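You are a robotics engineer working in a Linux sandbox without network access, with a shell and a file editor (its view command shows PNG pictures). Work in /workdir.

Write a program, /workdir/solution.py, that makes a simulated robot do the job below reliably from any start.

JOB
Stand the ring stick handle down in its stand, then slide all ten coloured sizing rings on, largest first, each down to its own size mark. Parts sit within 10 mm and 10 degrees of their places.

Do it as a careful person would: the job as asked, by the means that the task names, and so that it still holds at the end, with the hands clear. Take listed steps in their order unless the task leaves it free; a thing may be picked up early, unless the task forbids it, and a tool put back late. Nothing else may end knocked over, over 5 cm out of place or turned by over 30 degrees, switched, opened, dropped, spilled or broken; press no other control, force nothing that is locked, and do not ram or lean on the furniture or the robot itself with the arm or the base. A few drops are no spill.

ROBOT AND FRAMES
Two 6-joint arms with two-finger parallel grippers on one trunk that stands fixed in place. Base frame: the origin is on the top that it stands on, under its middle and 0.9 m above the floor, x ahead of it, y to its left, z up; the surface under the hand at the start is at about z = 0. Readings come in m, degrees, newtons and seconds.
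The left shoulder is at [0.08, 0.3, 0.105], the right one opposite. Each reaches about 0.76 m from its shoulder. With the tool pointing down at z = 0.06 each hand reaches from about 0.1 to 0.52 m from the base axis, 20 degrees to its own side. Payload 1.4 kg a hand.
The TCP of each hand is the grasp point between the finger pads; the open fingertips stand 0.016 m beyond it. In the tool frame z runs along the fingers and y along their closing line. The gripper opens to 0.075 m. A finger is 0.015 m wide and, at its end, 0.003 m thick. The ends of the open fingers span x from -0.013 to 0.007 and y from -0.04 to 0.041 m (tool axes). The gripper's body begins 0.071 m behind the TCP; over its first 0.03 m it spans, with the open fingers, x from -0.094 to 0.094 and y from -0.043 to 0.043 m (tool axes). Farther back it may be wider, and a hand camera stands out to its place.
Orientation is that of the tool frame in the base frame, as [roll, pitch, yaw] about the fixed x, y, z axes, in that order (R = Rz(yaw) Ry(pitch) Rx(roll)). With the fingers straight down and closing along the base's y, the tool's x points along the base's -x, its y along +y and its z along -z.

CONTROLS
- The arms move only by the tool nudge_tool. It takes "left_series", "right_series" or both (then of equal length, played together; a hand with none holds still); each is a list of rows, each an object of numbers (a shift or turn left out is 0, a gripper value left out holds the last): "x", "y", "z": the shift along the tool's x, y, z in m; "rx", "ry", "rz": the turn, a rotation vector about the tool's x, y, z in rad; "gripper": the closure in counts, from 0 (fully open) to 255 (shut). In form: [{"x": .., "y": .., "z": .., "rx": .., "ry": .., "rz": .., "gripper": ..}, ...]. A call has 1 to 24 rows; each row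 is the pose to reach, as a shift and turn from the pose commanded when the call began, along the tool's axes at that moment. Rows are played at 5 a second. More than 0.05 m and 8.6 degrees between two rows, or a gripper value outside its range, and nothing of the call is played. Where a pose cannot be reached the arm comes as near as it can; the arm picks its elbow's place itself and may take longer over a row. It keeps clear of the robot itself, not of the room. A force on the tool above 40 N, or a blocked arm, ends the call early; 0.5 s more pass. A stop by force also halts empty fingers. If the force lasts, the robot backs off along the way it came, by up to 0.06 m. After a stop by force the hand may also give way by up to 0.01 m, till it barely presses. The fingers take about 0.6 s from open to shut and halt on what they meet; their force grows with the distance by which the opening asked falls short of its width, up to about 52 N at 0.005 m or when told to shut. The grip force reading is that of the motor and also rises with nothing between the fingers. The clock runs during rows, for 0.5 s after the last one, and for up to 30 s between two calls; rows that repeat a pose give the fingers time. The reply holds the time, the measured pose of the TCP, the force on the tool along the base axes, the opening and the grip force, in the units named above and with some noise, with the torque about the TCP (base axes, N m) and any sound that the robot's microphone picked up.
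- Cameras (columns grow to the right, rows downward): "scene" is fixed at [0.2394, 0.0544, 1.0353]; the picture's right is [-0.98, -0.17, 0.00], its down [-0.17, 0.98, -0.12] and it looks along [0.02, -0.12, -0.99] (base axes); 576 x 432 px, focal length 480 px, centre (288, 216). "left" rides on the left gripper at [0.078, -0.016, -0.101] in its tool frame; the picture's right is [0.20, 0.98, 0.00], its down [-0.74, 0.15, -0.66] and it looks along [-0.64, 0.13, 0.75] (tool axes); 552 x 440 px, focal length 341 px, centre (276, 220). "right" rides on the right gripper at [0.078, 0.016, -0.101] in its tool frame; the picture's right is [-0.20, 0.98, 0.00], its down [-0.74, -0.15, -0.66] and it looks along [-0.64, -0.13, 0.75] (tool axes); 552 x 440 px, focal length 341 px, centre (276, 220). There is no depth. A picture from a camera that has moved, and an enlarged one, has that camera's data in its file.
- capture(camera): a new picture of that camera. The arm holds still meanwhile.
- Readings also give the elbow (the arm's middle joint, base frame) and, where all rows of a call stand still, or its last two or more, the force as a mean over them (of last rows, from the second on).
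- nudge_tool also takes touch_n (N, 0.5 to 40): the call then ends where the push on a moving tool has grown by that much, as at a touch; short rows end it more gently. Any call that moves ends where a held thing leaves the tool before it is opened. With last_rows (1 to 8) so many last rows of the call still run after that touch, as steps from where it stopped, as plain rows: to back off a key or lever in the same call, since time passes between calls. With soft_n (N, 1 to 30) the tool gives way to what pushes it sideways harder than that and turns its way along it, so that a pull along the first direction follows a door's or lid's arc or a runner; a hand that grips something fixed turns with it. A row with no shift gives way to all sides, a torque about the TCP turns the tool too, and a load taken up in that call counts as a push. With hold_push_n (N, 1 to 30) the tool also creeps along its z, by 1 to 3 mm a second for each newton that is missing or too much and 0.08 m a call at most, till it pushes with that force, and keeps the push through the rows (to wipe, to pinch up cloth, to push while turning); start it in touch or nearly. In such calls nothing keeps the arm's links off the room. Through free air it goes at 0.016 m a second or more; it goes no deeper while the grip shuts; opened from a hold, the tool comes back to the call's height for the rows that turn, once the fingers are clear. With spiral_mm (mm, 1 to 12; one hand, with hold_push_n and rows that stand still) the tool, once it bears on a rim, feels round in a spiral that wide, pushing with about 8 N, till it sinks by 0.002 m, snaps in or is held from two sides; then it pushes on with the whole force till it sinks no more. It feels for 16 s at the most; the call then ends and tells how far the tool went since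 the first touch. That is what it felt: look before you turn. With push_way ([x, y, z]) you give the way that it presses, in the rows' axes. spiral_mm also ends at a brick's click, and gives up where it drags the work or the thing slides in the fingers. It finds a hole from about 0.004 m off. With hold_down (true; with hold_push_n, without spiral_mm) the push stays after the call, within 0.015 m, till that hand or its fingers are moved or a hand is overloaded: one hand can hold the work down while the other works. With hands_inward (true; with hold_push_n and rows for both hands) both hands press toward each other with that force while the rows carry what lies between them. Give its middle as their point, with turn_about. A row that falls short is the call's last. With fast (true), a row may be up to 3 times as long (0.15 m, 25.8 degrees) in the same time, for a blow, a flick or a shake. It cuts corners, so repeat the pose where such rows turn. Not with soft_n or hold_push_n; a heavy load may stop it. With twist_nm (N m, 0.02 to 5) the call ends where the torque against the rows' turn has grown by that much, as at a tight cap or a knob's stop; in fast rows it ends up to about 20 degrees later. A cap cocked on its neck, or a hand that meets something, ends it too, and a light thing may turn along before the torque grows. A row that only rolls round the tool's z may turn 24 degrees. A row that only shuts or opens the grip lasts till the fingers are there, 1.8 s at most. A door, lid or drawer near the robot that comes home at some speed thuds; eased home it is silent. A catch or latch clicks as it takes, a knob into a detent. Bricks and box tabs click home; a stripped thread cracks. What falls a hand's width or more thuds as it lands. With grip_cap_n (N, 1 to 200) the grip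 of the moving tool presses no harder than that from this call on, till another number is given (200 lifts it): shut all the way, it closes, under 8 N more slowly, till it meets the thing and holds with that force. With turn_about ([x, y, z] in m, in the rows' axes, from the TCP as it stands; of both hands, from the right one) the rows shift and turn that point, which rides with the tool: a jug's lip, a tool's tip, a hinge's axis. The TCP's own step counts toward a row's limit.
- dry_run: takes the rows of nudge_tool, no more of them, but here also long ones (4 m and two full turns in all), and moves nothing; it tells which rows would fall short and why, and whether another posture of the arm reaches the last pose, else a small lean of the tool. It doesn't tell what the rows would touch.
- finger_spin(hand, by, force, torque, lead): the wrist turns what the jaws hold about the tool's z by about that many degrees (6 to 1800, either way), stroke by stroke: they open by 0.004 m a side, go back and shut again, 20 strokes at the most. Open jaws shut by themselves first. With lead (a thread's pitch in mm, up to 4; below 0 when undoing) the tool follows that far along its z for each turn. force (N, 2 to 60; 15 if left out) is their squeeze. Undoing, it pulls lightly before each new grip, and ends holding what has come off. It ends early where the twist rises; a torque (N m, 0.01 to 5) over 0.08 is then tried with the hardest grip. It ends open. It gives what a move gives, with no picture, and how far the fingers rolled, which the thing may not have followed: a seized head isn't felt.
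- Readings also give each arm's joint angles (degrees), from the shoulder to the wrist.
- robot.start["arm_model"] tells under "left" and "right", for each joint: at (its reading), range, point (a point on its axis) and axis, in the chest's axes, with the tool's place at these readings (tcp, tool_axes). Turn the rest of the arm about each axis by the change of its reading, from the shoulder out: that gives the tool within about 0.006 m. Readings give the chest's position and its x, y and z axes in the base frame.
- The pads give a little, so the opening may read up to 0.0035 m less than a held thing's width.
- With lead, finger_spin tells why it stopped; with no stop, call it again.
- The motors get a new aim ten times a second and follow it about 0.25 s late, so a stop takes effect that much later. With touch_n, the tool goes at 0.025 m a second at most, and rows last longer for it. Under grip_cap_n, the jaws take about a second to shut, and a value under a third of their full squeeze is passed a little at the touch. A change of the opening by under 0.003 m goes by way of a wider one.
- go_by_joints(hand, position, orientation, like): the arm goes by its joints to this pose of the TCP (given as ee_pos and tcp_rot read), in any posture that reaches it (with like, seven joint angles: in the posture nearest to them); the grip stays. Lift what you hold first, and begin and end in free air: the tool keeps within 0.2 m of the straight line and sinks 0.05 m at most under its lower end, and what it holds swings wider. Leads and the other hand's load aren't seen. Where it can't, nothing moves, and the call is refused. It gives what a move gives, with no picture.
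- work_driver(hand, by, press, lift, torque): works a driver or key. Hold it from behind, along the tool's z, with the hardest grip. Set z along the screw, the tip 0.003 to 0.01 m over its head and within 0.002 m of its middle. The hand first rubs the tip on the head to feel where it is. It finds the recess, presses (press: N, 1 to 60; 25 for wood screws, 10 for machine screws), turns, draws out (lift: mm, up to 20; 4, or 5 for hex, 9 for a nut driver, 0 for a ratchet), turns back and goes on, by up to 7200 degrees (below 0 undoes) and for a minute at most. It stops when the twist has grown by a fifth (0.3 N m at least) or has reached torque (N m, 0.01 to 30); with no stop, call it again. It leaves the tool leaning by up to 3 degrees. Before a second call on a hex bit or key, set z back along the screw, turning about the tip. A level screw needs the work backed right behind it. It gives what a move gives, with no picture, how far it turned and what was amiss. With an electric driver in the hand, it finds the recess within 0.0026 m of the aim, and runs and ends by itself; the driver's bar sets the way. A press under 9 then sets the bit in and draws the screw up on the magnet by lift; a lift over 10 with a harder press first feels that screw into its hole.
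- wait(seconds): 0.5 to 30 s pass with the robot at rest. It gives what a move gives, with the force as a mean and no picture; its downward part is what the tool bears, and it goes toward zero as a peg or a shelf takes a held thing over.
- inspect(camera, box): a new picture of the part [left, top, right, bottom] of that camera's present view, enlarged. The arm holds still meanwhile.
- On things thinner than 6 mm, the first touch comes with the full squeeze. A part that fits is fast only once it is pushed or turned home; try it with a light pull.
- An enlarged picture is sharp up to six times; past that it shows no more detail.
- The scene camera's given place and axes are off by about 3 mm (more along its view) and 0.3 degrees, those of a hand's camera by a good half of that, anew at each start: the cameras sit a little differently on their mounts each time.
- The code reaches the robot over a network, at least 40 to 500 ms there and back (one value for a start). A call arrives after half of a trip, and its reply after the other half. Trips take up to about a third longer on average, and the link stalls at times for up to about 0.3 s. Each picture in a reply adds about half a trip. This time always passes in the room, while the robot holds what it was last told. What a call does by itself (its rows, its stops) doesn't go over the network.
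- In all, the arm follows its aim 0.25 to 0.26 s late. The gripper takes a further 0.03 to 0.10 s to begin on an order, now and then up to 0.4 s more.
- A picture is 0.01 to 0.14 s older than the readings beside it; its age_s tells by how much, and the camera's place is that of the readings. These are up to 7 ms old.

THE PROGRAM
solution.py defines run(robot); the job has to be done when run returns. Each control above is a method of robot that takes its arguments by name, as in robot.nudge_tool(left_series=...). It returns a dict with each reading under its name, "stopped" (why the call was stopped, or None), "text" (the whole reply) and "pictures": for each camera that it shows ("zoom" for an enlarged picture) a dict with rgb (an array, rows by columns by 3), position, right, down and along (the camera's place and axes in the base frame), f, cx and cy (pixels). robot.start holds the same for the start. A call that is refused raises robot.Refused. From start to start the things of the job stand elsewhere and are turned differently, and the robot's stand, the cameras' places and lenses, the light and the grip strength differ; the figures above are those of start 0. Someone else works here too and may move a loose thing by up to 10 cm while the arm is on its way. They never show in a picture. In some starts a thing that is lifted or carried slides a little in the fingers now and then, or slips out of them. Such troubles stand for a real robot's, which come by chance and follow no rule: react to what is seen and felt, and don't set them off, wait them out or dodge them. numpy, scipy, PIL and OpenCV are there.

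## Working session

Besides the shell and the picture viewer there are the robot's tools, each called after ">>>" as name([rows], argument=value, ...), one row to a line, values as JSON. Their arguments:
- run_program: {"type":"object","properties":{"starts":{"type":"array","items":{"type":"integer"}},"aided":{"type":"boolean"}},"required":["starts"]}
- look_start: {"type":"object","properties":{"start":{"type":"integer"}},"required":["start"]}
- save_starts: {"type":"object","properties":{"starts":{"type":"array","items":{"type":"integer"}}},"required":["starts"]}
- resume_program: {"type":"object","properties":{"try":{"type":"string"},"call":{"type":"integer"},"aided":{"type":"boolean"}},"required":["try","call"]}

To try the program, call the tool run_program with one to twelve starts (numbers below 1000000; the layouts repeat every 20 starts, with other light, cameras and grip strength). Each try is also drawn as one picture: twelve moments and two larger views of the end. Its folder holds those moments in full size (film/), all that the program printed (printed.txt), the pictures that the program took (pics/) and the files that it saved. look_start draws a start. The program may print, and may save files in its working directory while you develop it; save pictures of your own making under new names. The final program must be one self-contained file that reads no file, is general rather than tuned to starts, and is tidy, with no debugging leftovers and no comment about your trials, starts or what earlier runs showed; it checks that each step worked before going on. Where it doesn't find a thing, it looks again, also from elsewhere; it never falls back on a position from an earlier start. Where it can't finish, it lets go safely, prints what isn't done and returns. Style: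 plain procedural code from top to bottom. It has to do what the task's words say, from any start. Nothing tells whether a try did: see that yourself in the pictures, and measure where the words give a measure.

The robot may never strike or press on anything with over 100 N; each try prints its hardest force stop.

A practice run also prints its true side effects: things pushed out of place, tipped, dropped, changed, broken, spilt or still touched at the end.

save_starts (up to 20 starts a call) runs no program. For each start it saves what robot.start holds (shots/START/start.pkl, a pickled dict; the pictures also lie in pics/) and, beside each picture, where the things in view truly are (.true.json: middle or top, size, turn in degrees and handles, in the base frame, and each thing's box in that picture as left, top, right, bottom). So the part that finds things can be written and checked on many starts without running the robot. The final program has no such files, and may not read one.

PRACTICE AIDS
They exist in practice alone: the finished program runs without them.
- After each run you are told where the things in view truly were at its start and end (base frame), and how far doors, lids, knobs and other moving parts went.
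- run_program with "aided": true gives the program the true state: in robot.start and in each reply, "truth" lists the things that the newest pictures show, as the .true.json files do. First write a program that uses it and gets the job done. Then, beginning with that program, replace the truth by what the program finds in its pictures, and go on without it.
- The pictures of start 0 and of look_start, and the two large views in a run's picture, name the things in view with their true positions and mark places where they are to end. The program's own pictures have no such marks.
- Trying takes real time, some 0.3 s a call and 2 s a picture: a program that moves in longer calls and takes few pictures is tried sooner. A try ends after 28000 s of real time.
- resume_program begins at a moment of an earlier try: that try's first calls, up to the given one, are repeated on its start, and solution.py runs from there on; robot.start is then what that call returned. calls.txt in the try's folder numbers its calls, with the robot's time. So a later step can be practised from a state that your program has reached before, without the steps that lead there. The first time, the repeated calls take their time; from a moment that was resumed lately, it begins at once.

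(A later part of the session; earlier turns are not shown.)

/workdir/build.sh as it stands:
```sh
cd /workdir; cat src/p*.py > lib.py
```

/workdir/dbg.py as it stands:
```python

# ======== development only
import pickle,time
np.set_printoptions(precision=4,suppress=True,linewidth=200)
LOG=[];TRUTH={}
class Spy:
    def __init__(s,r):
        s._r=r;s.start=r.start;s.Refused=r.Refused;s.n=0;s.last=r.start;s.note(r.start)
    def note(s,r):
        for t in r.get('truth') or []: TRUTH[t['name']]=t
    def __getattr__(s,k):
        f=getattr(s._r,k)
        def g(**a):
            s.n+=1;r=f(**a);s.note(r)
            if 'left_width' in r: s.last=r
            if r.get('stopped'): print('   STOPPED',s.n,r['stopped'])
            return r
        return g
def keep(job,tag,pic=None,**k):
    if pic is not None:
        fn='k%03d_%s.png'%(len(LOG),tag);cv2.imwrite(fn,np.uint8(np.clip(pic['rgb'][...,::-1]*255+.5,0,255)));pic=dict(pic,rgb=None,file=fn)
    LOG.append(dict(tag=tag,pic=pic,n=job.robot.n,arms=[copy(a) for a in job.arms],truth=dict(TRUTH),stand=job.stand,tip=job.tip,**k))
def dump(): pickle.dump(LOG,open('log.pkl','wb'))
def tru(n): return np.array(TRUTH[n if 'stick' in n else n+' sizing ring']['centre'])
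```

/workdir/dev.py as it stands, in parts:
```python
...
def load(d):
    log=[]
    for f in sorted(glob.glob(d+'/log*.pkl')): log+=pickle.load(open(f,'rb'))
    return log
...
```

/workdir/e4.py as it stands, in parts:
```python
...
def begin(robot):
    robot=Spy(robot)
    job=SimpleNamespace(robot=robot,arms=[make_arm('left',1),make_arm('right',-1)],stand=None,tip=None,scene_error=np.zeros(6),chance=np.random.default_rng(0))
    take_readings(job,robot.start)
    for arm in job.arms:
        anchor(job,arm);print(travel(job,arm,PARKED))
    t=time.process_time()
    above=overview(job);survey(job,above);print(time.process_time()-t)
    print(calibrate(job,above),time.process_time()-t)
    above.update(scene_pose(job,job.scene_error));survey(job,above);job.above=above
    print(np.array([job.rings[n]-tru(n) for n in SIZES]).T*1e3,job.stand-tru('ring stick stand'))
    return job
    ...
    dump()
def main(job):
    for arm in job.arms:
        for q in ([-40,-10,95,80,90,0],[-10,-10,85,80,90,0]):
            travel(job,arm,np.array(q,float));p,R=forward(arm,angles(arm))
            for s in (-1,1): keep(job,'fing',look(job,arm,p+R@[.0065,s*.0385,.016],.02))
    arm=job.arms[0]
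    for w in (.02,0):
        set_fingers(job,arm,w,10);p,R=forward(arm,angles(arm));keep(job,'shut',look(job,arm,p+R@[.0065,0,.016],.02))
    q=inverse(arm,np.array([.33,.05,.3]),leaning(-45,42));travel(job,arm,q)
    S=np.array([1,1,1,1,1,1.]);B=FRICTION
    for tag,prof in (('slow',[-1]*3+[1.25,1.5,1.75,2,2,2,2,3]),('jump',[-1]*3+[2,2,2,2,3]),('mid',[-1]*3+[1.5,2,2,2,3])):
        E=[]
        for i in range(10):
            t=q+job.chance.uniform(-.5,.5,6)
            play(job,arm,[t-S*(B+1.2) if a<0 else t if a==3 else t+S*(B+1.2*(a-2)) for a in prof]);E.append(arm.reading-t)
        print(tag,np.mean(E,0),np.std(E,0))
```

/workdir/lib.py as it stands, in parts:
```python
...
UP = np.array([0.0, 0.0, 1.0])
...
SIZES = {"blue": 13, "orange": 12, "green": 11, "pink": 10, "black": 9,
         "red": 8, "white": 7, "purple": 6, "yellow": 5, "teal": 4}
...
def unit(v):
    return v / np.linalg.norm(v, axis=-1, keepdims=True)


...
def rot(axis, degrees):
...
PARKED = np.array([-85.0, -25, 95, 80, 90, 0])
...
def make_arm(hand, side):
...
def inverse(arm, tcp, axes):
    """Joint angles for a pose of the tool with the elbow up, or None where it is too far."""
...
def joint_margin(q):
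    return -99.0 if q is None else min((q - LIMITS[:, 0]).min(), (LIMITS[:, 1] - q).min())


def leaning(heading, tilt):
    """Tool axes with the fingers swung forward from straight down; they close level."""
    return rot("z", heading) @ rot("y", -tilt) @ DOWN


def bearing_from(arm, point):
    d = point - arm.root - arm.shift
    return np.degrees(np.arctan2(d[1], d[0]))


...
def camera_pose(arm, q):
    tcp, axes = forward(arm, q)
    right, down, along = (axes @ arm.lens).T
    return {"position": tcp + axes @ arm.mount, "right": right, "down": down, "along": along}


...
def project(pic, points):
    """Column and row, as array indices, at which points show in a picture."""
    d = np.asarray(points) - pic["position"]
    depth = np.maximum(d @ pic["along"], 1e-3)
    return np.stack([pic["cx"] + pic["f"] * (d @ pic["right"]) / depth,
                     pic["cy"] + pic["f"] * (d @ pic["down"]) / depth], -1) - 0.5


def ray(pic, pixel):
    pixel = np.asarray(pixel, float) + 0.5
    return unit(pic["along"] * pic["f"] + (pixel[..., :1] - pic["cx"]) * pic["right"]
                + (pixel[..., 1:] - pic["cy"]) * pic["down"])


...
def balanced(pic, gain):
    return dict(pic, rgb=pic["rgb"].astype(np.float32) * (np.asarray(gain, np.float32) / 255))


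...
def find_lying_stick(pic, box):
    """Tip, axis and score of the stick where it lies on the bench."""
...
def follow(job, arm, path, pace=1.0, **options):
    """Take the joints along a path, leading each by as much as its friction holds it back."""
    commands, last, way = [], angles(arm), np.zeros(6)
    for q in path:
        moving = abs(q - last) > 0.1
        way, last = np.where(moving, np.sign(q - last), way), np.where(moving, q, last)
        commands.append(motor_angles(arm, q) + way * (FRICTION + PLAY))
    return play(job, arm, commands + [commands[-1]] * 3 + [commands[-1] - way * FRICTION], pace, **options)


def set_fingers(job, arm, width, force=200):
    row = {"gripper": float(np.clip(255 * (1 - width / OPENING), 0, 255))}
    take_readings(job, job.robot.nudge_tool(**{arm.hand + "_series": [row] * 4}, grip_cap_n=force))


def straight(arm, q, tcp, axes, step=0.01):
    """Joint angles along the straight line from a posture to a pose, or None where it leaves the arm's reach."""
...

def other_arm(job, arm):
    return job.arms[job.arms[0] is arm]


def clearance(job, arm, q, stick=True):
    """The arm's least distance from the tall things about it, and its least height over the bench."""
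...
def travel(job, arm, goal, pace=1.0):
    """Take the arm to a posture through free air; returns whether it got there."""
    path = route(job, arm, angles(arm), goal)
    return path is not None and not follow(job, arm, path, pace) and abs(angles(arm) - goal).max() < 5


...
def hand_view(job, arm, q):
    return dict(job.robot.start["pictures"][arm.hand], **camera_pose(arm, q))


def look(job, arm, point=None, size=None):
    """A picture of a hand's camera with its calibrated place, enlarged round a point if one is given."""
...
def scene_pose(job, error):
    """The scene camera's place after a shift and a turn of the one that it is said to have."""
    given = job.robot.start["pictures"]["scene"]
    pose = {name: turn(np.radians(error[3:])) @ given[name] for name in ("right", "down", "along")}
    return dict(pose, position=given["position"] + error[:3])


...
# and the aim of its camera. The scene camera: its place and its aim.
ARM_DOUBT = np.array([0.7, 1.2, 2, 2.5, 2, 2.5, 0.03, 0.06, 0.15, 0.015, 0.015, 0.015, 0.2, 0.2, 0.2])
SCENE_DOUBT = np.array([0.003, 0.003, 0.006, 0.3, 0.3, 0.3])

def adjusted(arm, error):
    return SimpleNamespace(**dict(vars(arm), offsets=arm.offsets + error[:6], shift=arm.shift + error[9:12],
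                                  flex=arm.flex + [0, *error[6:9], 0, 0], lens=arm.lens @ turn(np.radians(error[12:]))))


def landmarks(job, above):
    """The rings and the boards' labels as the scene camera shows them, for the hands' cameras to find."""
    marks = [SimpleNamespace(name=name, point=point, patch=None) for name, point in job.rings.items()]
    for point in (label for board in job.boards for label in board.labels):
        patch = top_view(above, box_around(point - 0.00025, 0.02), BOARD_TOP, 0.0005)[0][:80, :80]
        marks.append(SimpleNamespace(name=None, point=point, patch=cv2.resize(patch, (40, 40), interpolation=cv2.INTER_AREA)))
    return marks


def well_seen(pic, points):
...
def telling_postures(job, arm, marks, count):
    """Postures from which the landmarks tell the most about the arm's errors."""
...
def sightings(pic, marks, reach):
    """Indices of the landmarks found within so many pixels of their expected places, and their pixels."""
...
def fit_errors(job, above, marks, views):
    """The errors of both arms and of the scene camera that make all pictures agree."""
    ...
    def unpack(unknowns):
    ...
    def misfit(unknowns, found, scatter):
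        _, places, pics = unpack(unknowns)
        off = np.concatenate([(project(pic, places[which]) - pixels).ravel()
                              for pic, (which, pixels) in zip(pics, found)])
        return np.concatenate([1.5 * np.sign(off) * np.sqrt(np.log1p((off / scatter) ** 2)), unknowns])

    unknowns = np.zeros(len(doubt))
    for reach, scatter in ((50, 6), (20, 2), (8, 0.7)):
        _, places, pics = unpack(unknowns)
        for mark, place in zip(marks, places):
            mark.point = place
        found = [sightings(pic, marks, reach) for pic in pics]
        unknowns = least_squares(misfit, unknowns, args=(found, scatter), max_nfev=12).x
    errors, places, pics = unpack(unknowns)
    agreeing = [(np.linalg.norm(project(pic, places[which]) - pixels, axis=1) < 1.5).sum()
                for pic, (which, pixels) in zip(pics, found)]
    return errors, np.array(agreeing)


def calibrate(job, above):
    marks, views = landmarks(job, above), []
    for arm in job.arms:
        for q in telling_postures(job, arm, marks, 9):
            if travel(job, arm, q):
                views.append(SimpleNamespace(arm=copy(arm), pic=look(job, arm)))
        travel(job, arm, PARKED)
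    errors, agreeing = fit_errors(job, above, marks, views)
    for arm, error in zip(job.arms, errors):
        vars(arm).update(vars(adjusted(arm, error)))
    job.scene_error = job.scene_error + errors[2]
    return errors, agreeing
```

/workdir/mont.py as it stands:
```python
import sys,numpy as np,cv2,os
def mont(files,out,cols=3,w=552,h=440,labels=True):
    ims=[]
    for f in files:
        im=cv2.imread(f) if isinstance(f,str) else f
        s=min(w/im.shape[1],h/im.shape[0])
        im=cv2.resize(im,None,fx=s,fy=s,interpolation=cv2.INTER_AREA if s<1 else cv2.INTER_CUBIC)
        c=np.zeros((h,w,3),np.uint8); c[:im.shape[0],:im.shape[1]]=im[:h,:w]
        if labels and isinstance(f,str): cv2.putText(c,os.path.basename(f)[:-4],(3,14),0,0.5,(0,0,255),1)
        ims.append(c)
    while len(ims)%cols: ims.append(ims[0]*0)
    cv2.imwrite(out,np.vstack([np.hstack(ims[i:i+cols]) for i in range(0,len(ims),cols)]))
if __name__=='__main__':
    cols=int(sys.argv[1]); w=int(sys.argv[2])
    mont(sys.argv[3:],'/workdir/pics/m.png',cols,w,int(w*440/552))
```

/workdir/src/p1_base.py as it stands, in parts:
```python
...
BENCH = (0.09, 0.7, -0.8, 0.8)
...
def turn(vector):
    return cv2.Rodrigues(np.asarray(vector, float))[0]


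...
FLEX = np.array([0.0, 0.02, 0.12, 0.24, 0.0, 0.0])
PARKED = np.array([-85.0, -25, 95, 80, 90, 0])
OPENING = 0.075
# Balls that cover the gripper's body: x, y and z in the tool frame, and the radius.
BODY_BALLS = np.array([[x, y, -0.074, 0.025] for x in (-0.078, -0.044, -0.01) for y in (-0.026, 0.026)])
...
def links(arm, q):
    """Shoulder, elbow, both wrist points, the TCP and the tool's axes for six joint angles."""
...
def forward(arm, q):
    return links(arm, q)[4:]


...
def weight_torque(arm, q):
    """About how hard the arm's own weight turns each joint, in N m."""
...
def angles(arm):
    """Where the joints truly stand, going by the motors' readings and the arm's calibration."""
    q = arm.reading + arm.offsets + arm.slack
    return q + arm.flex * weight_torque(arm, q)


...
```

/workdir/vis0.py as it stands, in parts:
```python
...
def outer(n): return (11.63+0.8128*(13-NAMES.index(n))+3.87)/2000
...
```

View /workdir/pics/m2.png

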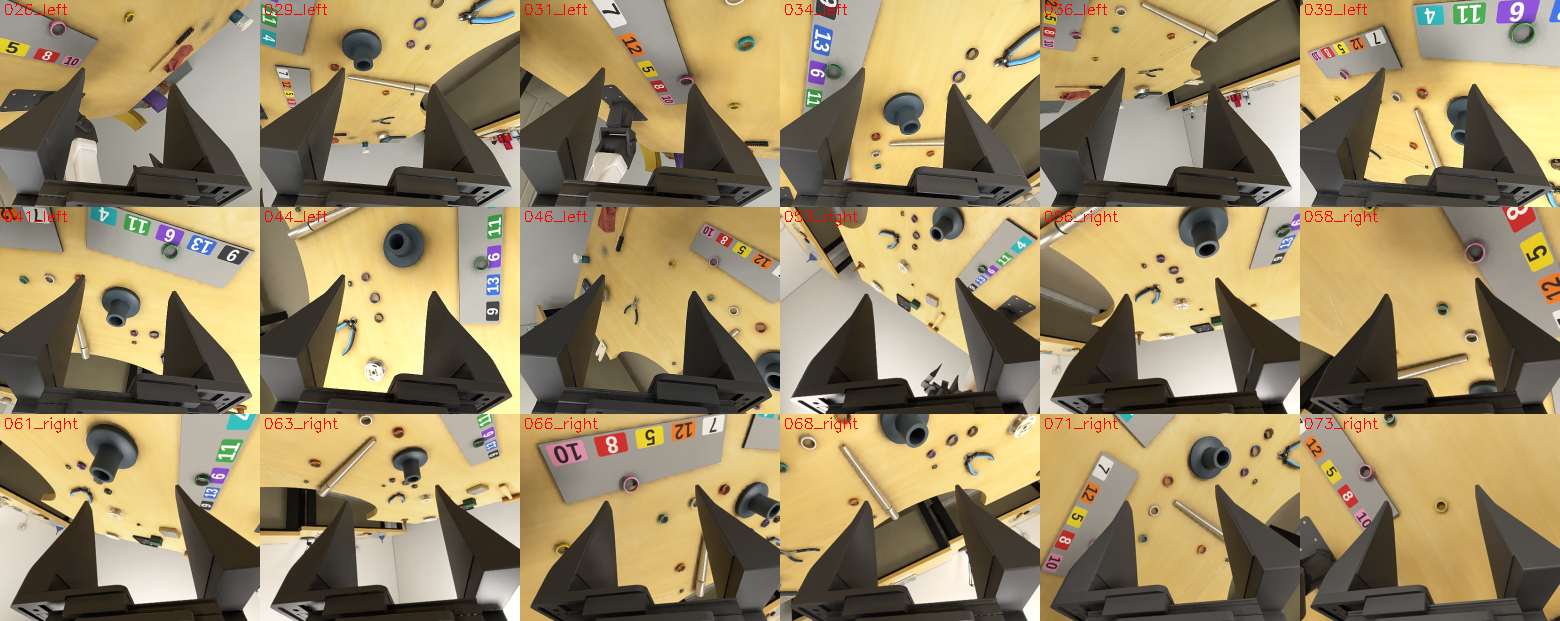

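```bash
cd /workdir; cat > off.py <<'E'
from lib import *
import json,glob,pickle,time
np.set_printoptions(precision=3,suppress=True,linewidth=200)
def layout(i):
    T={}
    for f in glob.glob(f'shots/{i}/pics/*.true.json')+glob.glob(f'shots/{i}/*.true.json'):
        d=json.load(open(f));d=d if isinstance(d,list) else d.get('things',d)
        for t in d: T[t['name']]=t
    return T
def C(t): return np.array(t.get('centre',t.get('middle')))
def fake(i):
    T=layout(i)
    job=SimpleNamespace(arms=[make_arm('left',1),make_arm('right',-1)],stand=None,tip=None,chance=np.random.default_rng(0),T=T)
    for a in job.arms: a.reading=PARKED.copy()
    job.stand=C(T['ring stick stand'])+.03*UP if 'ring stick stand' in T else None
    job.rings={n:C(T[n+' sizing ring']) for n in SIZES if n+' sizing ring' in T}
    return job
E
cat > t.py <<'E'
from off import *
for i in range(20):
    job=fake(i);c=C(job.T['ring stick']);ax=unit(np.array([1,0,.029]));tip=c-.145*ax
    if job.stand is None: print(i,'no stand');continue
    g=tip+.175*ax;out=[]
    for arm in job.arms:
        best=(-99,)
        for al in (10,20,30,35):
            R=leaning(0,al);hold=np.array([0,0,.008]);qp=inverse(arm,g-R@hold,R)
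            if joint_margin(qp)<0: continue
            for psi in range(0,360,5):
                F=rot('z',psi)@rot('y',90+1.66)@R
                qs=[inverse(arm,job.stand+(z+.115)*UP-F@hold,F) for z in (.025,-.055)]
                m=min(joint_margin(q) for q in qs+[qp])
                if m>best[0]: best=(round(m),al,psi,qs[1].round())
        b=bearing_from(arm,job.stand);ok=[t for t in range(20,75) if joint_margin(inverse(arm,job.stand+.255*UP-leaning(b,t)@[.003,0,.013],leaning(b,t)))>3]
        out.append((arm.hand[0],'%.2f'%np.linalg.norm((job.stand-arm.root)[:2]),ok[:1],*best))
    print(i,job.stand[:2],c[:2],*out[0],'|',*out[1])
E
python3 t.py
```

```text
0 [0.35  0.085] [ 0.487 -0.036] l 0.36 [38] 22 35 85 [  9.  12. 118.  45.  34.  96.] | r 0.48 [48] 16 35 170 [  73.   36.   83.   51.  146. -102.]
1 [0.337 0.033] [ 0.487 -0.136] l 0.38 [39] -99 | r 0.43 [42] 18 30 295 [27. 31. 95. 51. 28. 93.]
2 [0.354 0.066] [ 0.487 -0.336] l 0.38 [38] -99 | r 0.47 [47] 19 30 295 [30. 36. 87. 49. 29. 99.]
3 [0.296 0.023] [ 0.437 -0.136] l 0.36 [38] -99 | r 0.40 [40] 21 35 295 [ 29.  20. 107.  47.  34.  97.]
4 [0.341 0.127] [ 0.487 -0.086] l 0.33 [37] -99 | r 0.51 [52] 15 35 300 [ 37.  43.  72.  54.  34. 103.]
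5 [ 0.372 -0.141] [0.437 0.014] l 0.54 [56] 12 30 190 [  73.   51.   60.   57.  151. -104.] | r 0.35 [37] 22 35 265 [ -2.  10. 120.  45.  33.  96.]
6 [0.581 0.204] [0.487 0.064] l 0.53 [55] 15 30 105 [ -9.  49.  65.  55.  29. 103.] | r 0.72 [] -55 35 215 [  47.   59.   50.   15.  100. -173.]
7 [0.347 0.084] [ 0.437 -0.086] l 0.36 [38] 21 35 85 [  9.  11. 119.  44.  34.  97.] | r 0.48 [48] 17 35 170 [  74.   36.   83.   52.  146. -101.]
8 [0.309 0.027] [ 0.437 -0.086] l 0.37 [38] 19 30 190 [ 76.  14. 119.  39. 151. -99.] | r 0.41 [40] 22 35 295 [ 28.  23. 103.  49.  33.  96.]
9 [ 0.364 -0.022] [ 0.487 -0.236] l 0.44 [43] -99 | r 0.41 [40] 21 35 285 [ 18.  24. 102.  50.  33.  96.]
10 [ 0.395 -0.109] [0.437 0.064] l 0.53 [55] 14 30 65 [ 32.  48.  66.  54.  29. 104.] | r 0.39 [39] 21 35 270 [  4.  17. 111.  46.  34.  97.]
11 [0.385 0.271] [0.487 0.064] l 0.33 [37] 21 35 230 [ 36.   4. 127.  43. 146. -97.] | r 0.66 [] -27 35 200 [  72.   55.   53.   28.  131. -145.]
12 [ 0.346 -0.037] [ 0.487 -0.136] l 0.44 [43] -99 | r 0.39 [39] 20 35 285 [ 17.  20. 107.  50.  33.  93.]
13 [0.338 0.146] [0.437 0.014] l 0.32 [37] 23 35 95 [ -3.   3. 128.  46.  33.  93.] | r 0.53 [54] 13 35 175 [  77.   46.   67.   55.  146. -105.]
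14 [0.474 0.045] [ 0.487 -0.036] l 0.49 [49] 17 35 85 [ 11.  37.  81.  52.  34. 101.] | r 0.54 [56] 12 30 155 [  59.   51.   60.   57.  151. -103.]
15 [0.369 0.139] [0.437 0.014] l 0.35 [37] 22 35 95 [ -2.   9. 121.  44.  33.  96.] | r 0.54 [56] 13 30 170 [  74.   51.   61.   57.  151. -103.]
16 [0.442 0.045] [ 0.487 -0.036] l 0.46 [45] 19 35 210 [ 55.  33.  88.  52. 146. -98.] | r 0.51 [53] 14 35 285 [ 23.  43.  72.  54.  34. 104.]
17 [0.423 0.156] [ 0.487 -0.086] l 0.39 [39] -99 | r 0.58 [63] 2 20 295 [ 34.  60.  53.  43.  20. 116.]
18 [ 0.284 -0.091] [0.437 0.014] l 0.45 [44] 18 30 185 [ 83.  34.  90.  52. 152. -94.] | r 0.31 [37] 22 35 170 [ 77.  -1. 132.  44. 147. -96.]
19 [0.354 0.128] [ 0.437 -0.086] l 0.34 [37] 20 35 90 [  0.  10. 120.  49.  33.  91.] | r 0.52 [53] 15 30 300 [ 36.  46.  69.  53.  29. 103.]
```

```bash
cd /workdir; python3 - <<'E'
s=open('src/p1_base.py').read()
s=s.replace('''OPENING = 0.075
''','''HOME = np.array([0.0, 25, 75, 80, 90, 0])
OPENING = 0.075
PAD_CORNER = np.array([0.0065, 0.0, 0.016])
''')
open('src/p1_base.py','w').write(s)
s=open('src/p4_look.py').read()
s=s.replace('''def landmarks(job, above):''','''def pad_corner_ray(job, arm, side):
    """Direction, in the tool frame, in which a hand's camera sees the end of one of its open finger pads."""
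    tcp, axes = forward(arm, angles(arm))
    corner = tcp + axes @ (PAD_CORNER + [0, side * OPENING / 2, 0])
    pic = look(job, arm, corner, 0.03)
    red = cv2.GaussianBlur(pic["rgb"][..., 0], (0, 0), 1)
    labels = cv2.connectedComponents(np.uint8(red < np.percentile(red, [3, 70]).mean()))[1]
    on_finger = labels[-1][labels[-1] > 0]
    pixels = np.argwhere(labels == np.bincount(on_finger, minlength=1).argmax())[:, ::-1]
    inward = unit(np.diff(project(pic, [corner, corner - 0.005 * side * axes[:, 1]]), axis=0)[0])
    outmost = pixels[np.argsort(pixels @ (inward + 0.8 * side * np.array([-inward[1], inward[0]])))[-5:]]
    return ray(pic, outmost.mean(0)) @ axes


def fit_mount(arm, rays):
    """Put the camera where the sight lines to both pads meet."""
    flat = [np.eye(3) - np.outer(way, way) for way in unit(np.median(rays, 0))]
    corners = [PAD_CORNER + [0, side * OPENING / 2, 0] for side in (-1, 1)]
    mount = np.linalg.solve(sum(flat), sum(m @ corner for m, corner in zip(flat, corners)))
    if np.linalg.norm(mount - arm.mount) < 0.012:
        arm.mount = mount


def landmarks(job, above):''')
s=s.replace('''        for q in telling_postures(job, arm, marks, 9):
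            if travel(job, arm, q):
                views.append(SimpleNamespace(arm=copy(arm), pic=look(job, arm)))
''','''        rays = []
        for bearing in (-70, -55, -40, -25, -10):
            travel(job, arm, np.array([bearing, -15, 95, 82, 90, 0.0]))
            rays.append([pad_corner_ray(job, arm, side) for side in (-1, 1)])
        fit_mount(arm, rays)
        for q in telling_postures(job, arm, marks, 10):
            if travel(job, arm, q):
                views.append(SimpleNamespace(arm=copy(arm), pic=look(job, arm)))
''')
s=s.replace('''def adjusted(arm, error):
    return SimpleNamespace(**dict(vars(arm), offsets=arm.offsets + error[:6], shift=arm.shift + error[9:12],
                                  flex=arm.flex + [0, *error[6:9], 0, 0], lens=arm.lens @ turn(np.radians(error[12:]))))
''','''def adjusted(arm, error):
    """A copy of the arm with these errors allowed for; its camera swings about the pads that it sees."""
    arm, aim = copy(arm), turn(np.radians(error[12:]))
    arm.offsets, arm.shift = arm.offsets + error[:6], arm.shift + error[9:12]
    arm.flex = arm.flex + [0, *error[6:9], 0, 0]
    arm.lens, arm.mount = aim @ arm.lens, PAD_CORNER + aim @ (arm.mount - PAD_CORNER)
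    return arm


def drift_at_home(arm):
    """How far the tool lies from where it is read in the posture in which the arm was zeroed."""
    true = forward(arm, HOME + arm.offsets + arm.flex * weight_torque(arm, HOME))[0]
    return true - forward(arm, HOME)[0] + arm.shift
''')
s=s.replace('''        _, places, pics = unpack(unknowns)
        off = np''','''        errors, places, pics = unpack(unknowns)
        drifts = [drift_at_home(adjusted(arm, error)) / 0.003 for arm, error in zip(job.arms, errors)]
        off = np''').replace("** 2)), unknowns])","** 2)), unknowns, *drifts])").replace("0.015, 0.015, 0.015, 0.2","0.03, 0.03, 0.03, 0.2")
s=s.replace('''    errors, agreeing = fit_errors(''','''    pickle.dump((job.arms,job.robot.start,dict(above,rgb=None),marks,[(v.arm,dict(v.pic,rgb=np.uint8(v.pic['rgb']*255+.5))) for v in views],dict(TRUTH)),open('cal.pk','wb'))  # DEBUG
    errors, agreeing = fit_errors(''')
open('src/p4_look.py','w').write(s)

s=open('src/p3_motion.py').read()
s=s.replace('''def other_arm(''','''def tool_point(arm, q, point):
    tcp, axes = forward(arm, q)
    return tcp + axes @ point


def levers(arm, q, point):
    """How far a point of the tool moves for a degree of each joint; one column for each joint."""
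    return 10 * np.column_stack([tool_point(arm, q + 0.1 * step, point) - tool_point(arm, q, point)
                                 for step in np.eye(6)])


def swung(arm, q, point, height, joint):
    """The posture in which a point of the tool has come to a height by the turn of one joint alone."""
    q = q.copy()
    for _ in range(3):
        q[joint] += (height - tool_point(arm, q, point)[2]) / levers(arm, q, point)[2, joint]
    return q


def line_up(job, arm, point, target, joint, tolerance):
    """Trim the posture till a swing of one joint will land a point of the tool on the target.

    Joints with friction start and stop at odd moments, so only one of them makes the last stretch.
    Returns by how much the swing would have missed before.
    """
    misses = []
    for _ in range(8):
        landed = swung(arm, angles(arm), point, target[2], joint)
        miss = target - tool_point(arm, landed, point)
        misses.append(np.linalg.norm(miss))
        if misses[-1] < tolerance:
            break
        ease = np.array([0, 0, 0, 1, 1, 1.0]) if misses[-1] < 0.003 else np.array([1, 1, 1, 0.3, 0.3, 0.1])
        ease[joint] = 30
        change = ease * (np.linalg.pinv(levers(arm, landed, point) * ease) @ miss)
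        change[joint] *= misses[-1] >= 0.003
        follow(job, arm, [angles(arm) + np.clip(change, -6, 6)])
    print('      line_up',np.round(np.array(misses)*1e3,1))  # DEBUG
    return misses[0]


def other_arm(''')
open('src/p3_motion.py','w').write(s)
s=open('e4.py').read()
open('dbg.py','a').write(s[:s.index('def main')].replace("print(np.array([job.rings[n]-tru(n) for n in SIZES]).T*1e3,job.stand-tru('ring stick stand'))","job.off=np.median([job.rings[n]-tru(n) for n in SIZES],0);print('off',job.off,np.std([job.rings[n]-tru(n) for n in SIZES],0),job.stand-tru('ring stick stand'),[a.mount for a in job.arms])"))
E
cat > e5.py <<'E'
def watch(job,arm,point,want,z):
    best=None
    for q in job.chance.uniform([-60,-50,30,-20,60,-30],[100,40,150,82,120,30],(6000,6)):
        pic=hand_view(job,arm,q);px=project(pic,point);d=point-pic['position']
        if not(60<px[0]<490 and 50<px[1]<110) or d@pic['along']<.1: continue
        c=np.linalg.norm(d)+2*abs(pic['position'][2]-z)
        if (best is None or c<best[0]) and min(clearance(job,arm,q))>.06: best=c,q
    print('watch',best);travel(job,arm,best[1])
def main(job):
    tip,ax,s=find_lying_stick(job.above,BENCH);print(tip,ax,s)
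    g=tip+.175*ax;hold=np.array([.001,0,.008]);best=(-99,)
    for arm in job.arms:
        for al in (20,30):
            hd=np.degrees(np.arctan2(ax[1],ax[0]));R=leaning(hd,al);qp=inverse(arm,g-R@hold,R)
            for psi in range(0,360,5):
                F=rot('z',psi)@rot('y',90+1.66)@leaning(0,al)
                qs=[inverse(arm,job.stand+(z+.115)*UP-F@hold,F) for z in (.015,-.055)]
                m=min(joint_margin(q) for q in qs+[qp])
                if m>best[0]: best=(m,arm,R,F,qs)
    m,arm,R,F,qs=best;other=other_arm(job,arm)
    set_fingers(job,arm,.05)
    print(travel(job,arm,inverse(arm,g+.06*UP-R@hold,R)))
    keep(job,'over',look(job,arm),stick=(tip,ax))
    follow(job,arm,straight(arm,angles(arm),g-R@hold,R));print(tool_point(arm,angles(arm),hold)-g)
    keep(job,'at',look(job,arm),stick=(tip,ax))
    set_fingers(job,arm,0);print(arm.width,job.robot.last[arm.hand+'_grip_force'])
    follow(job,arm,straight(arm,angles(arm),g+.08*UP-R@hold,R));keep(job,'up',look(job,arm));print(TRUTH['ring stick'])
    d=R.T@ax;arm.load=np.array([[*(hold+(s-.175)*d),.014] for s in np.linspace(.005,.28,12)])
    print(travel(job,arm,inverse(arm,job.stand+(.04+.115)*UP-F@hold,F),.6))
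    end=hold+.115*d
    follow(job,arm,straight(arm,angles(arm),job.stand+.012*UP-F@end,F))
    line_up(job,arm,end,job.stand,1,.0005)
    watch(job,other,job.stand,None,.16)
    def pics(tag):
        keep(job,tag,look(job,arm),end=end,d=d);keep(job,tag+'z',look(job,arm,job.stand,.07));keep(job,tag+'o',look(job,other));keep(job,tag+'oz',look(job,other,job.stand+.02*UP,.1))
        print(tag,job.robot.n,TRUTH['ring stick'],TRUTH['ring stick stand'],tool_point(arm,angles(arm),hold-.03*d)-job.off,job.robot.last[arm.hand+'_force'])
    pics('hover')
    follow(job,arm,np.linspace(angles(arm),swung(arm,angles(arm),end,.052,1),8));pics('in')
    follow(job,arm,straight(arm,angles(arm),job.stand-.048*UP-F@end,F,.005));pics('down')
    if TRUTH['ring stick']['centre'][2]<.175:
        set_fingers(job,arm,.05);p,F=forward(arm,angles(arm))
        follow(job,arm,straight(arm,angles(arm),p-.07*F[:,2],F));pics('free')
E
sh build.sh; cat lib.py dbg.py e5.py > solution.py
```

```text
(no output)
```

>>> run_program(starts=[0], aided=true)

```text
start 0: the program ran to its end; ended at 147 s after 100 calls; force stops 0; side effects: ring stick is still touched; picture: runs/010_start0/film.png
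truly, at the start (base frame, m): ring stick stand middle [0.35, 0.085, 0.03], turned -100.0 degrees; ring stick middle [0.487, -0.036, 0.01], turned 90.0 degrees; black sizing ring middle [0.453, 0.231, 0.004], turned 115.0 degrees; blue sizing ring middle [0.45, 0.179, 0.004], turned 158.0 degrees; purple sizing ring middle [0.459, 0.124, 0.004], turned 56.0 degrees; green sizing ring middle [0.21, 0.166, 0.01], turned 33.0 degrees; teal sizing ring middle [0.326, -0.147, 0.004], turned 75.0 degrees; white sizing ring middle [0.311, -0.078, 0.004], turned 143.0 degrees; orange sizing ring middle [0.489, -0.103, 0.004], turned 159.0 degrees; yellow sizing ring middle [0.325, -0.321, 0.004], turned 13.0 degrees; red sizing ring middle [0.301, -0.006, 0.004], turned -164.0 degrees; pink sizing ring middle [0.244, -0.202, 0.01], turned -164.0 degrees; brass wire spool middle [0.502, 0.37, 0.011], turned -90.0 degrees; wire nippers handle middle [0.555, 0.276, 0.007], turned to 20.0 degrees (shut 20.0, open 0.0); wire nippers middle [0.575, 0.245, 0.007], turned -142.0 degrees; wrapped bead ring middle [0.455, 0.487, 0.004], turned -90.0 degrees
truly, at the end (base frame, m): ring stick stand middle [0.35, 0.085, 0.03], turned -100.0 degrees; ring stick middle [0.487, -0.035, 0.01], turned 90.0 degrees; black sizing ring middle [0.453, 0.231, 0.004], turned 115.0 degrees; blue sizing ring middle [0.45, 0.179, 0.004], turned 158.0 degrees; purple sizing ring middle [0.459, 0.124, 0.004], turned 56.0 degrees; teal sizing ring middle [0.326, -0.147, 0.004], turned 75.0 degrees; white sizing ring middle [0.311, -0.078, 0.004], turned 143.0 degrees; orange sizing ring middle [0.489, -0.103, 0.004], turned 159.0 degrees; yellow sizing ring middle [0.325, -0.321, 0.004], turned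 13.0 degrees; red sizing ring middle [0.301, -0.006, 0.004], turned -164.0 degrees; pink sizing ring middle [0.244, -0.202, 0.01], turned -164.0 degrees; threaded bead middle [0.597, -0.094, 0.003], turned -8.0 degrees; brass wire middle [0.575, -0.18, 0.001]; stone bead middle [0.507, 0.128, 0.003], turned -94.0 degrees; wire nippers middle [0.575, 0.245, 0.007], turned -142.0 degrees; wire nippers handle middle [0.555, 0.276, 0.007], turned to 20.0 degrees (shut 20.0, open 0.0)
truly, parts that move: wire nippers handle turns from 20 (shut) to 0 (open) degrees: 20 at the start, 20 to 20 on the way, 20 at the end; chain-nose pliers handle turns from 34 (shut) to 0 (open) degrees: 34 at the start, 34 to 34 on the way, 34 at the end; green ring box lid turns from 0 (shut) to 95 (open) degrees: -0 at the start, -0 to -0 on the way, -0 at the end
True
True
3.75913762
((array([ 0.1601,  0.0457, -1.5747,  3.7053, -0.5431,  2.6787,  0.03  ,  0.1444,  0.111 ,  0.0142,  0.0037, -0.0027, -0.1135, -0.0845,  0.3232]), array([ 0.2234,  0.3263, -1.7825, -3.3281,  1.0314, -0.2539,  0.0223, -0.033 , -0.2829, -0.0213,  0.0013, -0.0012, -0.0166, -0.0539,  0.4383]), array([ 0.0015,  0.0013,  0.0018, -0.2567, -0.2725,  0.1628])), array([ 4,  6,  3,  6,  6,  4,  2,  4,  4,  4,  4,  0,  4,  6,  2,  1,  5,  5, 10,  2])) 10.788476446
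off [-0.0023 -0.      0.    ] [0.0003 0.0003 0.    ] [-0.002   0.0004  0.03  ] [array([ 0.0765, -0.0149, -0.1002]), array([ 0.0778,  0.0166, -0.1011])]
[ 0.3402 -0.0362  0.0057] [ 0.9996 -0.0028  0.029 ] 0.9549660682678223
True
[-0.0026  0.0003 -0.0039]
0.0216 51.9
    try: main(begin(robot))
         ~~~~^^^^^^^^^^^^^^
  File "solution.py", line 951, in main
    follow(job,arm,straight(arm,angles(arm),g+.08*UP-R@hold,R));keep(job,'up',look(job,arm));print(TRUTH['ring stick'])
    ~~~~~~^^^^^^^^^^^^^^^^^^^^^^^^^^^^^^^^^^^^^^^^^^^^^^^^^^^^^
  File "solution.py", line 567, in follow
    for q in path:
             ^^^^
TypeError: 'NoneType' object is not iterable
```

```bash
cd /workdir; python3 mont.py 4 400 $(ls runs/010_*/k*.png | sed -n '1p;3,9p;16,19p')
```

```text
(no output)
```

View /workdir/pics/m.png

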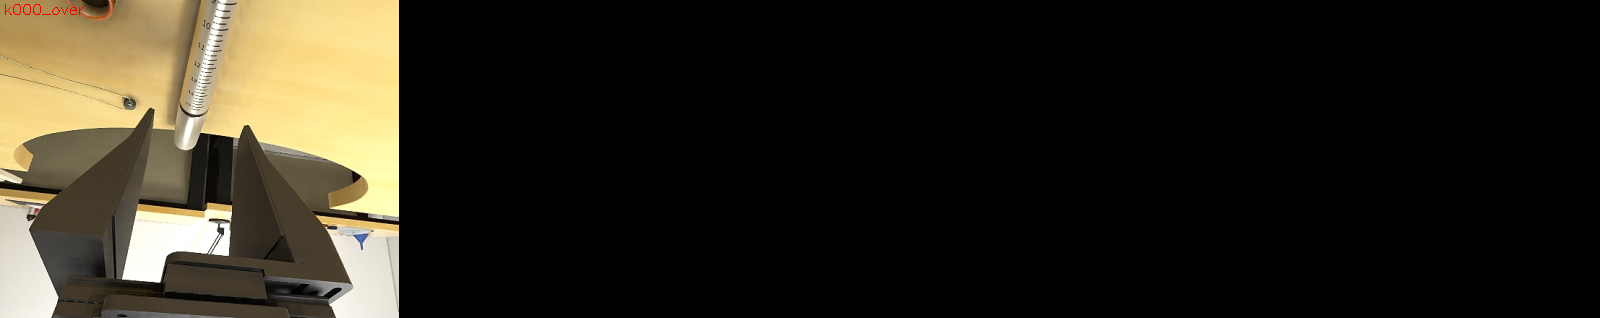

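```bash
cd /workdir; cat > cal4.py <<'E'
from off import *
import lib,sys
def loadcal(d):
    arms,start,above,marks,views,T=pickle.load(open(d+'/cal.pk','rb'))
    job=SimpleNamespace(arms=arms,robot=SimpleNamespace(start=start),scene_error=np.zeros(6))
    return job,above,marks,[SimpleNamespace(arm=a,pic=balanced(p,1.0)) for a,p in views],T
if __name__=='__main__':
    job,above,marks,views,T=loadcal(sys.argv[1])
    errors,ag=fit_errors(job,above,marks,views)
    for v in views:
        a=adjusted(v.arm,errors[v.arm.hand=='right']);pic=dict(v.pic,**camera_pose(a,angles(a)))
        w,px=sightings(pic,marks,9)
        print(a.hand[0],a.reading.round(),' '.join('%s(%.1f,%.1f)'%((marks[i].name or 'L')[:2],*(p-project(pic,marks[i].point))) for i,p in zip(w,px)))
E
python3 cal4.py runs/010_start0
```

```text
l [ 26. -14.  93.  78.  70. -73.] pi(0.4,-0.4) te(1.0,-0.8) or(1.0,-2.4) re(1.3,-1.0) wh(1.0,-0.9) L(1.3,-1.0) L(1.1,-0.7) L(0.9,-0.7)
l [ 52.  38.  56.  68.  58. -67.] pi(1.2,0.8) ye(0.9,-0.7) te(1.7,-1.3) L(1.9,0.9) L(1.3,0.8) L(1.0,1.0) L(1.0,1.1)
l [ 55. -12. 118.  15.  83. -59.] pi(0.6,1.4) ye(-1.0,0.1) L(0.9,1.2) L(0.7,1.2)
l [ 44. -26.  80.  79.  99. -51.] pi(-1.1,0.9) te(-0.2,0.6) or(-0.9,-0.5) re(0.3,0.5) wh(-0.2,0.7) L(-0.8,0.5) L(-0.9,0.6)
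l [64. 40. 55. 79. 90. -1.] ye(0.3,0.0) te(0.6,0.3) re(0.3,-0.2) wh(0.9,0.2) L(0.7,0.6) L(0.5,1.1) L(0.2,1.2)
l [ 18. -12. 116.  75.  64.  10.] te(-0.0,-2.6) bl(-1.4,-2.3) gr(-1.6,-0.3) wh(-0.8,-2.4) L(-2.1,0.3) L(-1.6,-0.3) L(-1.2,-0.6) L(-1.0,-1.3) L(-0.8,-1.7) L(-0.4,-2.6) L(-0.4,-2.7)
l [ 65.   7.  87.  81. 124.  35.] bl(-0.6,0.7) pu(-0.5,1.0) re(1.4,2.3) bl(-2.3,0.4)
l [ 14. -23. 101.  76.  67.  58.] or(1.7,-2.0) gr(-0.9,-0.7) L(-1.0,-0.3) L(-0.7,-0.5) L(-0.5,-0.5)
l [-17. -14. 119.  79.  66.  63.] gr(-0.2,-0.9) L(-0.8,-0.6) L(-0.2,-0.8) L(-0.0,-0.7)
l [ 33. -21.  68.  74.  57.  73.] pi(-0.1,-0.3) wh(-0.8,0.0) L(-0.3,-0.0)
r [  0. -12. 119.  66.  79. -73.] pi(-0.7,-1.0) ye(0.0,-1.2) or(-1.4,-2.4) L(-1.1,-0.9) L(-1.0,-0.5) L(-0.6,-0.0)
r [ 62. -16.  68.  76.  89. -71.] L(-0.2,-3.6) L(0.0,-3.9)
r [ 65. -22. 117.  79. 105. -72.] wh(-1.4,-2.4) L(-1.9,-1.1) L(-1.2,-1.1) L(-0.9,-0.8) L(-0.4,-0.8) L(0.4,-0.8)
r [ 40.  -7.  95.  70.  87. -46.] gr(0.8,0.1) bl(0.3,0.0) L(1.0,-1.1) L(0.9,-1.0) L(0.9,-0.8) L(0.9,-0.8)
r [ 64.  38.  48.  66.  88. -41.] L(0.4,-0.7) L(0.7,-0.9)
r [ 66.   7.  93.  41.  99. -24.] bl(-0.2,-0.2) L(-0.3,2.7) L(-0.2,3.3)
r [-10. -14. 118.  79.  59.   4.] pi(0.6,1.4) re(0.1,0.6) wh(0.4,0.6) L(0.9,1.7) L(0.8,2.2)
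r [ 51.   5. 104.  81. 105.  22.] pi(-1.0,-0.3) ye(-1.7,-0.3) or(-0.5,-2.5) wh(-0.5,-0.4) L(-0.1,0.2) L(-0.1,0.3)
r [ 52. -17.  98.  78.  74.  27.] or(-0.8,-0.2) gr(-0.5,1.3) wh(-0.5,1.8) L(-1.0,0.2) L(-0.9,0.4) L(-0.7,0.6) L(-0.7,0.8) L(-0.7,0.9) L(-0.7,1.3) L(-0.8,1.5)
r [ 19. -19.  81.  70.  65.  79.] or(-1.1,0.6) wh(-0.0,0.7)
```

```bash
cd /workdir; cat > cal5.py <<'E'
from cal4 import *
import os
def getdata(d):
    if os.path.exists(d+'/obs.pk'): return pickle.load(open(d+'/obs.pk','rb'))
    job,above,marks,views,T=loadcal(d);P0=np.array([m.point for m in marks])
    errors,ag=fit_errors(job,above,marks,views);V=[]
    for v in views:
        a=adjusted(v.arm,errors[v.arm.hand=='right']);pic=dict(v.pic,**camera_pose(a,angles(a)))
        w,px=sightings(pic,marks,9);V.append((v.arm,dict(v.pic,rgb=None),w,px))
    out=job,above,P0,V,errors,[m.name for m in marks];pickle.dump(out,open(d+'/obs.pk','wb'));return out
def tq(arm,q):
    t=weight_torque(arm,q);sh,el,kn,wr,p,R=links(arm,q)
    for j in (4,5):
        q2=q.copy();q2[j]+=.1;L=links(arm,q2);g=np.array([.02,0,.06])
        t[j]=-5.9*((L[3]+L[5]@g)[2]-(wr+R@g)[2])/np.radians(.1)
    return t
G=dict(off=[.7,1.2,2,2.5,2,2.5],flex=[0,.03,.06,.15,0,0],shift=[.03]*3,aim=[.2]*3,mount=[0]*3,slack=[0]*6,gs=[0]*6,scale=[0]*6,tilt=[0]*3,f=[0],sq=[0]*6)
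def fit(data,**kw):
    job,above,P0,V,errors,names=data;g=dict(G,**kw);sig=np.concatenate([*g.values(),*g.values(),SCENE_DOUBT]);ii=sig>0;fa=project(above,P0)
    TQ=[tq(a,a.reading) for a,*_ in V]
    def unp(y):
        x=np.zeros(len(sig));x[ii]=y*sig[ii];k=0;o=[]
        for h in range(2):
            o.append({})
            for n,v in g.items(): o[-1][n]=x[k:k+len(v)];k+=len(v)
        return o,x[k:]
    def res(y,sc):
        o,s=unp(y);pic=dict(above,**scene_pose(job,s));r=ray(pic,fa);P=pic['position']+r*(P0[:,2:]-pic['position'][2])/r[:,2:];out=[]
        for (a,pic,w,px),t in zip(V,TQ):
            e=o[a.hand=='right'];q=a.reading+e['off']+(FLEX+e['flex'])*t+a.slack*(1+e['slack'])+e['gs']*np.tanh(t/.1)+e['scale']*np.sin(np.radians(a.reading-HOME))+e['sq']*(1-np.cos(np.radians(a.reading-HOME)))
            p,R=forward(a,q);B=turn(np.radians(e['tilt']));p=a.root+B@(p-a.root);R=B@R;A=turn(np.radians(e['aim']));M=R@A@a.lens
            out.append(project(dict(pic,f=pic['f']*(1+e['f'][0]),position=p+e['shift']+R@(PAD_CORNER+A@(a.mount-PAD_CORNER)+e['mount']/1e3),right=M[:,0],down=M[:,1],along=M[:,2]),P[w])-px)
        if sc is None: return out
        o=np.concatenate(out).ravel();return np.r_[np.sign(o)*np.sqrt(2*(np.sqrt(1+(o/sc)**2)-1)),y]
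    y=least_squares(res,np.zeros(ii.sum()),args=(3,),max_nfev=8).x;r=least_squares(res,y,args=(.5,),max_nfev=12);out=res(r.x,None)
    return r.cost,np.median(abs(np.concatenate(out))),unp(r.x),out
if __name__=='__main__':
    data=getdata(sys.argv[1])
    for kw in ({},dict(mount=[3]*3),dict(slack=[2,0,0,0,2,2]),dict(gs=[0,.3,0,.3,.3,.3]),dict(flex=[0,.1,.1,.3,1,1]),dict(scale=[1]*6),dict(sq=[1]*6),dict(tilt=[.5,.5,0]),dict(f=[.02])):
        c,m,(o,s),out=fit(data,**kw);print(list(kw),'%.0f %.2f'%(c,m),*[e[k] for k in kw for e in o],s,flush=True)
E
time python3 cal5.py runs/010_start0
```

```text
[] 199 0.54 [ 0.    -0.     0.002 -0.162  0.088  0.046]
['mount'] 178 0.45 [-0.418 -1.08  -1.065] [-0.032 -1.42   1.175] [ 0.    -0.     0.001 -0.143  0.082  0.046]
['slack'] 135 0.33 [-1.339  0.     0.     0.     0.004  0.79 ] [-0.757  0.     0.     0.    -0.559 -0.746] [ 0.    -0.     0.001 -0.143  0.102  0.018]
['gs'] 180 0.48 [ 0.     0.008  0.     0.009  0.005 -0.513] [ 0.     0.021  0.    -0.015 -0.159  0.164] [ 0.    -0.     0.003 -0.103 -0.138  0.031]
['flex'] 185 0.49 [ 0.     0.029  0.183  0.095 -0.072 -2.633] [ 0.     0.013  0.109 -0.402 -0.49   0.392] [ 0.    -0.     0.003 -0.149 -0.059  0.035]
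['scale'] 160 0.42 [ 0.349  0.015 -0.011 -0.46  -0.027  0.363] [-0.142  0.389  0.56   0.525  0.427 -0.061] [ 0.    -0.     0.004 -0.254  0.012 -0.031]
['sq'] 158 0.41 [ 0.685 -1.653 -0.316  0.721 -1.346 -0.421] [ 0.097 -0.192  0.934  0.382  0.903 -0.146] [ 0.    -0.    -0.    -0.284  0.069  0.024]
['tilt'] 187 0.59 [ 0.063 -0.639  0.   ] [-0.118 -0.261  0.   ] [ 0.    -0.     0.002  0.008 -0.281  0.039]
['f'] 196 0.54 [0.001] [0.005] [ 0.    -0.     0.001 -0.119  0.154  0.049]
real	0m19.008s
user	0m28.811s
sys	0m0.135s
```

```bash
cd /workdir; export OMP_NUM_THREADS=1 OPENBLAS_NUM_THREADS=1; sed -i "s/,sq=\[0\]\*6)/,sq=[0]*6,lag=[0]*6,lagt=[0]*6)/; s/+a.slack\*(1+e\['slack'\])/+a.slack*e['slack']+e['lag']*(a.reading-a.command)+e['lagt']*np.tanh((a.reading-a.command)\/.1)/" cal5.py; cat > t.py <<'E'
from cal5 import *
data=getdata('runs/010_start0')
print(np.array([(a.reading-a.command) for a,*_ in data[3]]).T.round(2))
print(np.array([a.slack for a,*_ in data[3]]).T.round(2)[[0,4,5]])
for kw in ({},dict(lag=[1]*6),dict(lagt=[.3]*6),dict(slack=[2,0,0,0,2,2]),dict(slack=[2,0,0,0,2,2],lag=[1]*6),dict(slack=[2,0,0,0,2,2],mount=[3]*3),dict(slack=[2,0,0,0,2,2],gs=[0,.3,0,.3,.3,.3]),dict(slack=[2,0,0,0,2,2],scale=[1]*6)):
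    c,m,(o,s),out=fit(data,**kw);print(list(kw),'%.0f %.2f'%(c,m),*[e[k].round(2) for k in kw for e in o],flush=True)
E
python3 t.py
```

```text
[[-0.09  0.51 -0.03  0.04  0.21 -0.08  0.17 -0.06  0.03  0.94 -0.01  0.02 -0.1   0.3  -0.05 -0.13  0.16  0.06  0.37  0.23]
 [ 0.18  0.03 -0.01 -0.73  0.37 -0.1  -0.16 -0.5   0.16 -0.73  0.09 -0.36  0.13  0.01 -0.38  0.31 -0.16  0.02 -0.58 -0.32]
 [ 0.21 -1.06 -0.24  0.81 -0.2   0.47 -0.16  0.22 -0.01 -0.58  0.14 -0.03  0.12  0.19  0.14 -0.04  0.16  0.07 -0.16 -0.31]
 [ 0.17  0.11  0.58 -0.66 -0.11 -0.26  0.28  0.35  0.08  0.25  0.15 -0.34  0.52 -0.14 -0.37  0.34  0.33 -0.05 -0.09  0.43]
 [ 0.17  0.38  0.09 -0.35  0.11  0.23 -0.6   0.45  0.31  0.87  0.26  0.09 -0.28  0.14 -0.28 -0.31  0.33 -0.3   0.71  0.4 ]
 [-0.03  0.25  0.02 -0.06  0.05 -0.26 -0.1  -0.01  0.05  0.69  0.22  0.25 -0.45 -0.23 -0.11 -0.09 -0.15  0.27  0.33 -0.25]]
[[-0.15 -0.15 -0.15  0.15 -0.15  0.15 -0.15  0.15  0.15 -0.15 -0.15 -0.15 -0.15  0.15 -0.15 -0.15  0.15 -0.15 -0.15  0.15]
 [ 0.14  0.14 -0.14 -0.14  0.14  0.14 -0.14  0.14  0.14  0.14  0.14 -0.14 -0.14  0.14 -0.14 -0.14  0.14 -0.14  0.14  0.14]
 [ 0.09 -0.09 -0.09 -0.09 -0.09 -0.09 -0.09 -0.09 -0.09 -0.09  0.09 -0.09  0.09 -0.09 -0.09 -0.09 -0.09 -0.09 -0.09 -0.09]]
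[] 156 0.39
['lag'] 122 0.29 [ 0.25 -0.13 -0.03  0.08  0.38  0.06] [-0.03 -0.    0.45  0.2   0.02  0.11]
['lagt'] 116 0.26 [ 0.03 -0.07 -0.01  0.05  0.14 -0.05] [ 0.05 -0.01  0.02  0.08  0.04  0.11]
['slack'] 135 0.33 [-0.33  0.    0.    0.    0.99  1.66] [0.24 0.   0.   0.   0.44 0.19]
['slack', 'lag'] 109 0.27 [-0.08  0.    0.    0.    0.55  1.39] [ 0.84  0.    0.    0.    1.94 -0.11] [ 0.2  -0.06 -0.06  0.07  0.17 -0.04] [-0.09 -0.07  0.11  0.19 -0.5   0.01]
['slack', 'mount'] 113 0.28 [0.02 0.   0.   0.   0.29 1.53] [ 0.13  0.    0.    0.    0.82 -0.31] [-0.44 -0.15 -2.38] [ 0.3  -1.69  0.71]
['slack', 'gs'] 126 0.32 [-0.14  0.    0.    0.    0.42  1.38] [ 0.17  0.    0.    0.    0.29 -0.38] [ 0.   -0.03  0.    0.02  0.16 -0.17] [ 0.    0.02  0.   -0.12  0.    0.17]
['slack', 'scale'] 112 0.26 [-0.11  0.    0.    0.    0.28  1.72] [0.33 0.   0.   0.   0.74 0.19] [-0.11  0.18 -0.03 -0.48 -0.36  0.14] [-0.32  0.24  0.4   0.51  0.27 -0.14]
```

```bash
cd /workdir; python3 - <<'E'
s=open('src/p3_motion.py').read()
s=s.replace('''    commands, last, way = [], angles(arm), np.zeros(6)
    for q in path:
''','''    commands, last, way = [], angles(arm), np.zeros(6)
    stretch = [last, *path][-2] - path[-1]
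    easing = [path[-1] + stretch * left / abs(stretch).max() for left in (6, 3.5, 2, 1, 0.4)
              if left < 0.8 * abs(stretch).max()]
    for q in [*path[:-1], *easing, path[-1]]:
''').replace("moving = abs(q - last) > 0.1","moving = abs(q - last) > 0.08")
open('src/p3_motion.py','w').write(s)
s=open('e5.py').read()
s=s.replace("print(travel(job,arm,inverse(arm,g+.06*UP-R@hold,R)))","print(travel(job,arm,swung(arm,inverse(arm,g-R@hold,R),hold,.06,1)));line_up(job,arm,hold,g,1,.001)")
s=s.replace("follow(job,arm,straight(arm,angles(arm),g-R@hold,R))","follow(job,arm,[swung(arm,angles(arm),hold,g[2],1)])")
s=s.replace("follow(job,arm,straight(arm,angles(arm),g+.08*UP-R@hold,R))","follow(job,arm,[swung(arm,angles(arm),hold,.11,1)],.4)")
open('e5.py','w').write(s)
E
sh build.sh; cat lib.py dbg.py e5.py | sed 's/marks, 10)/marks, 22)/' > solution.py
```

```text
(no output)
```

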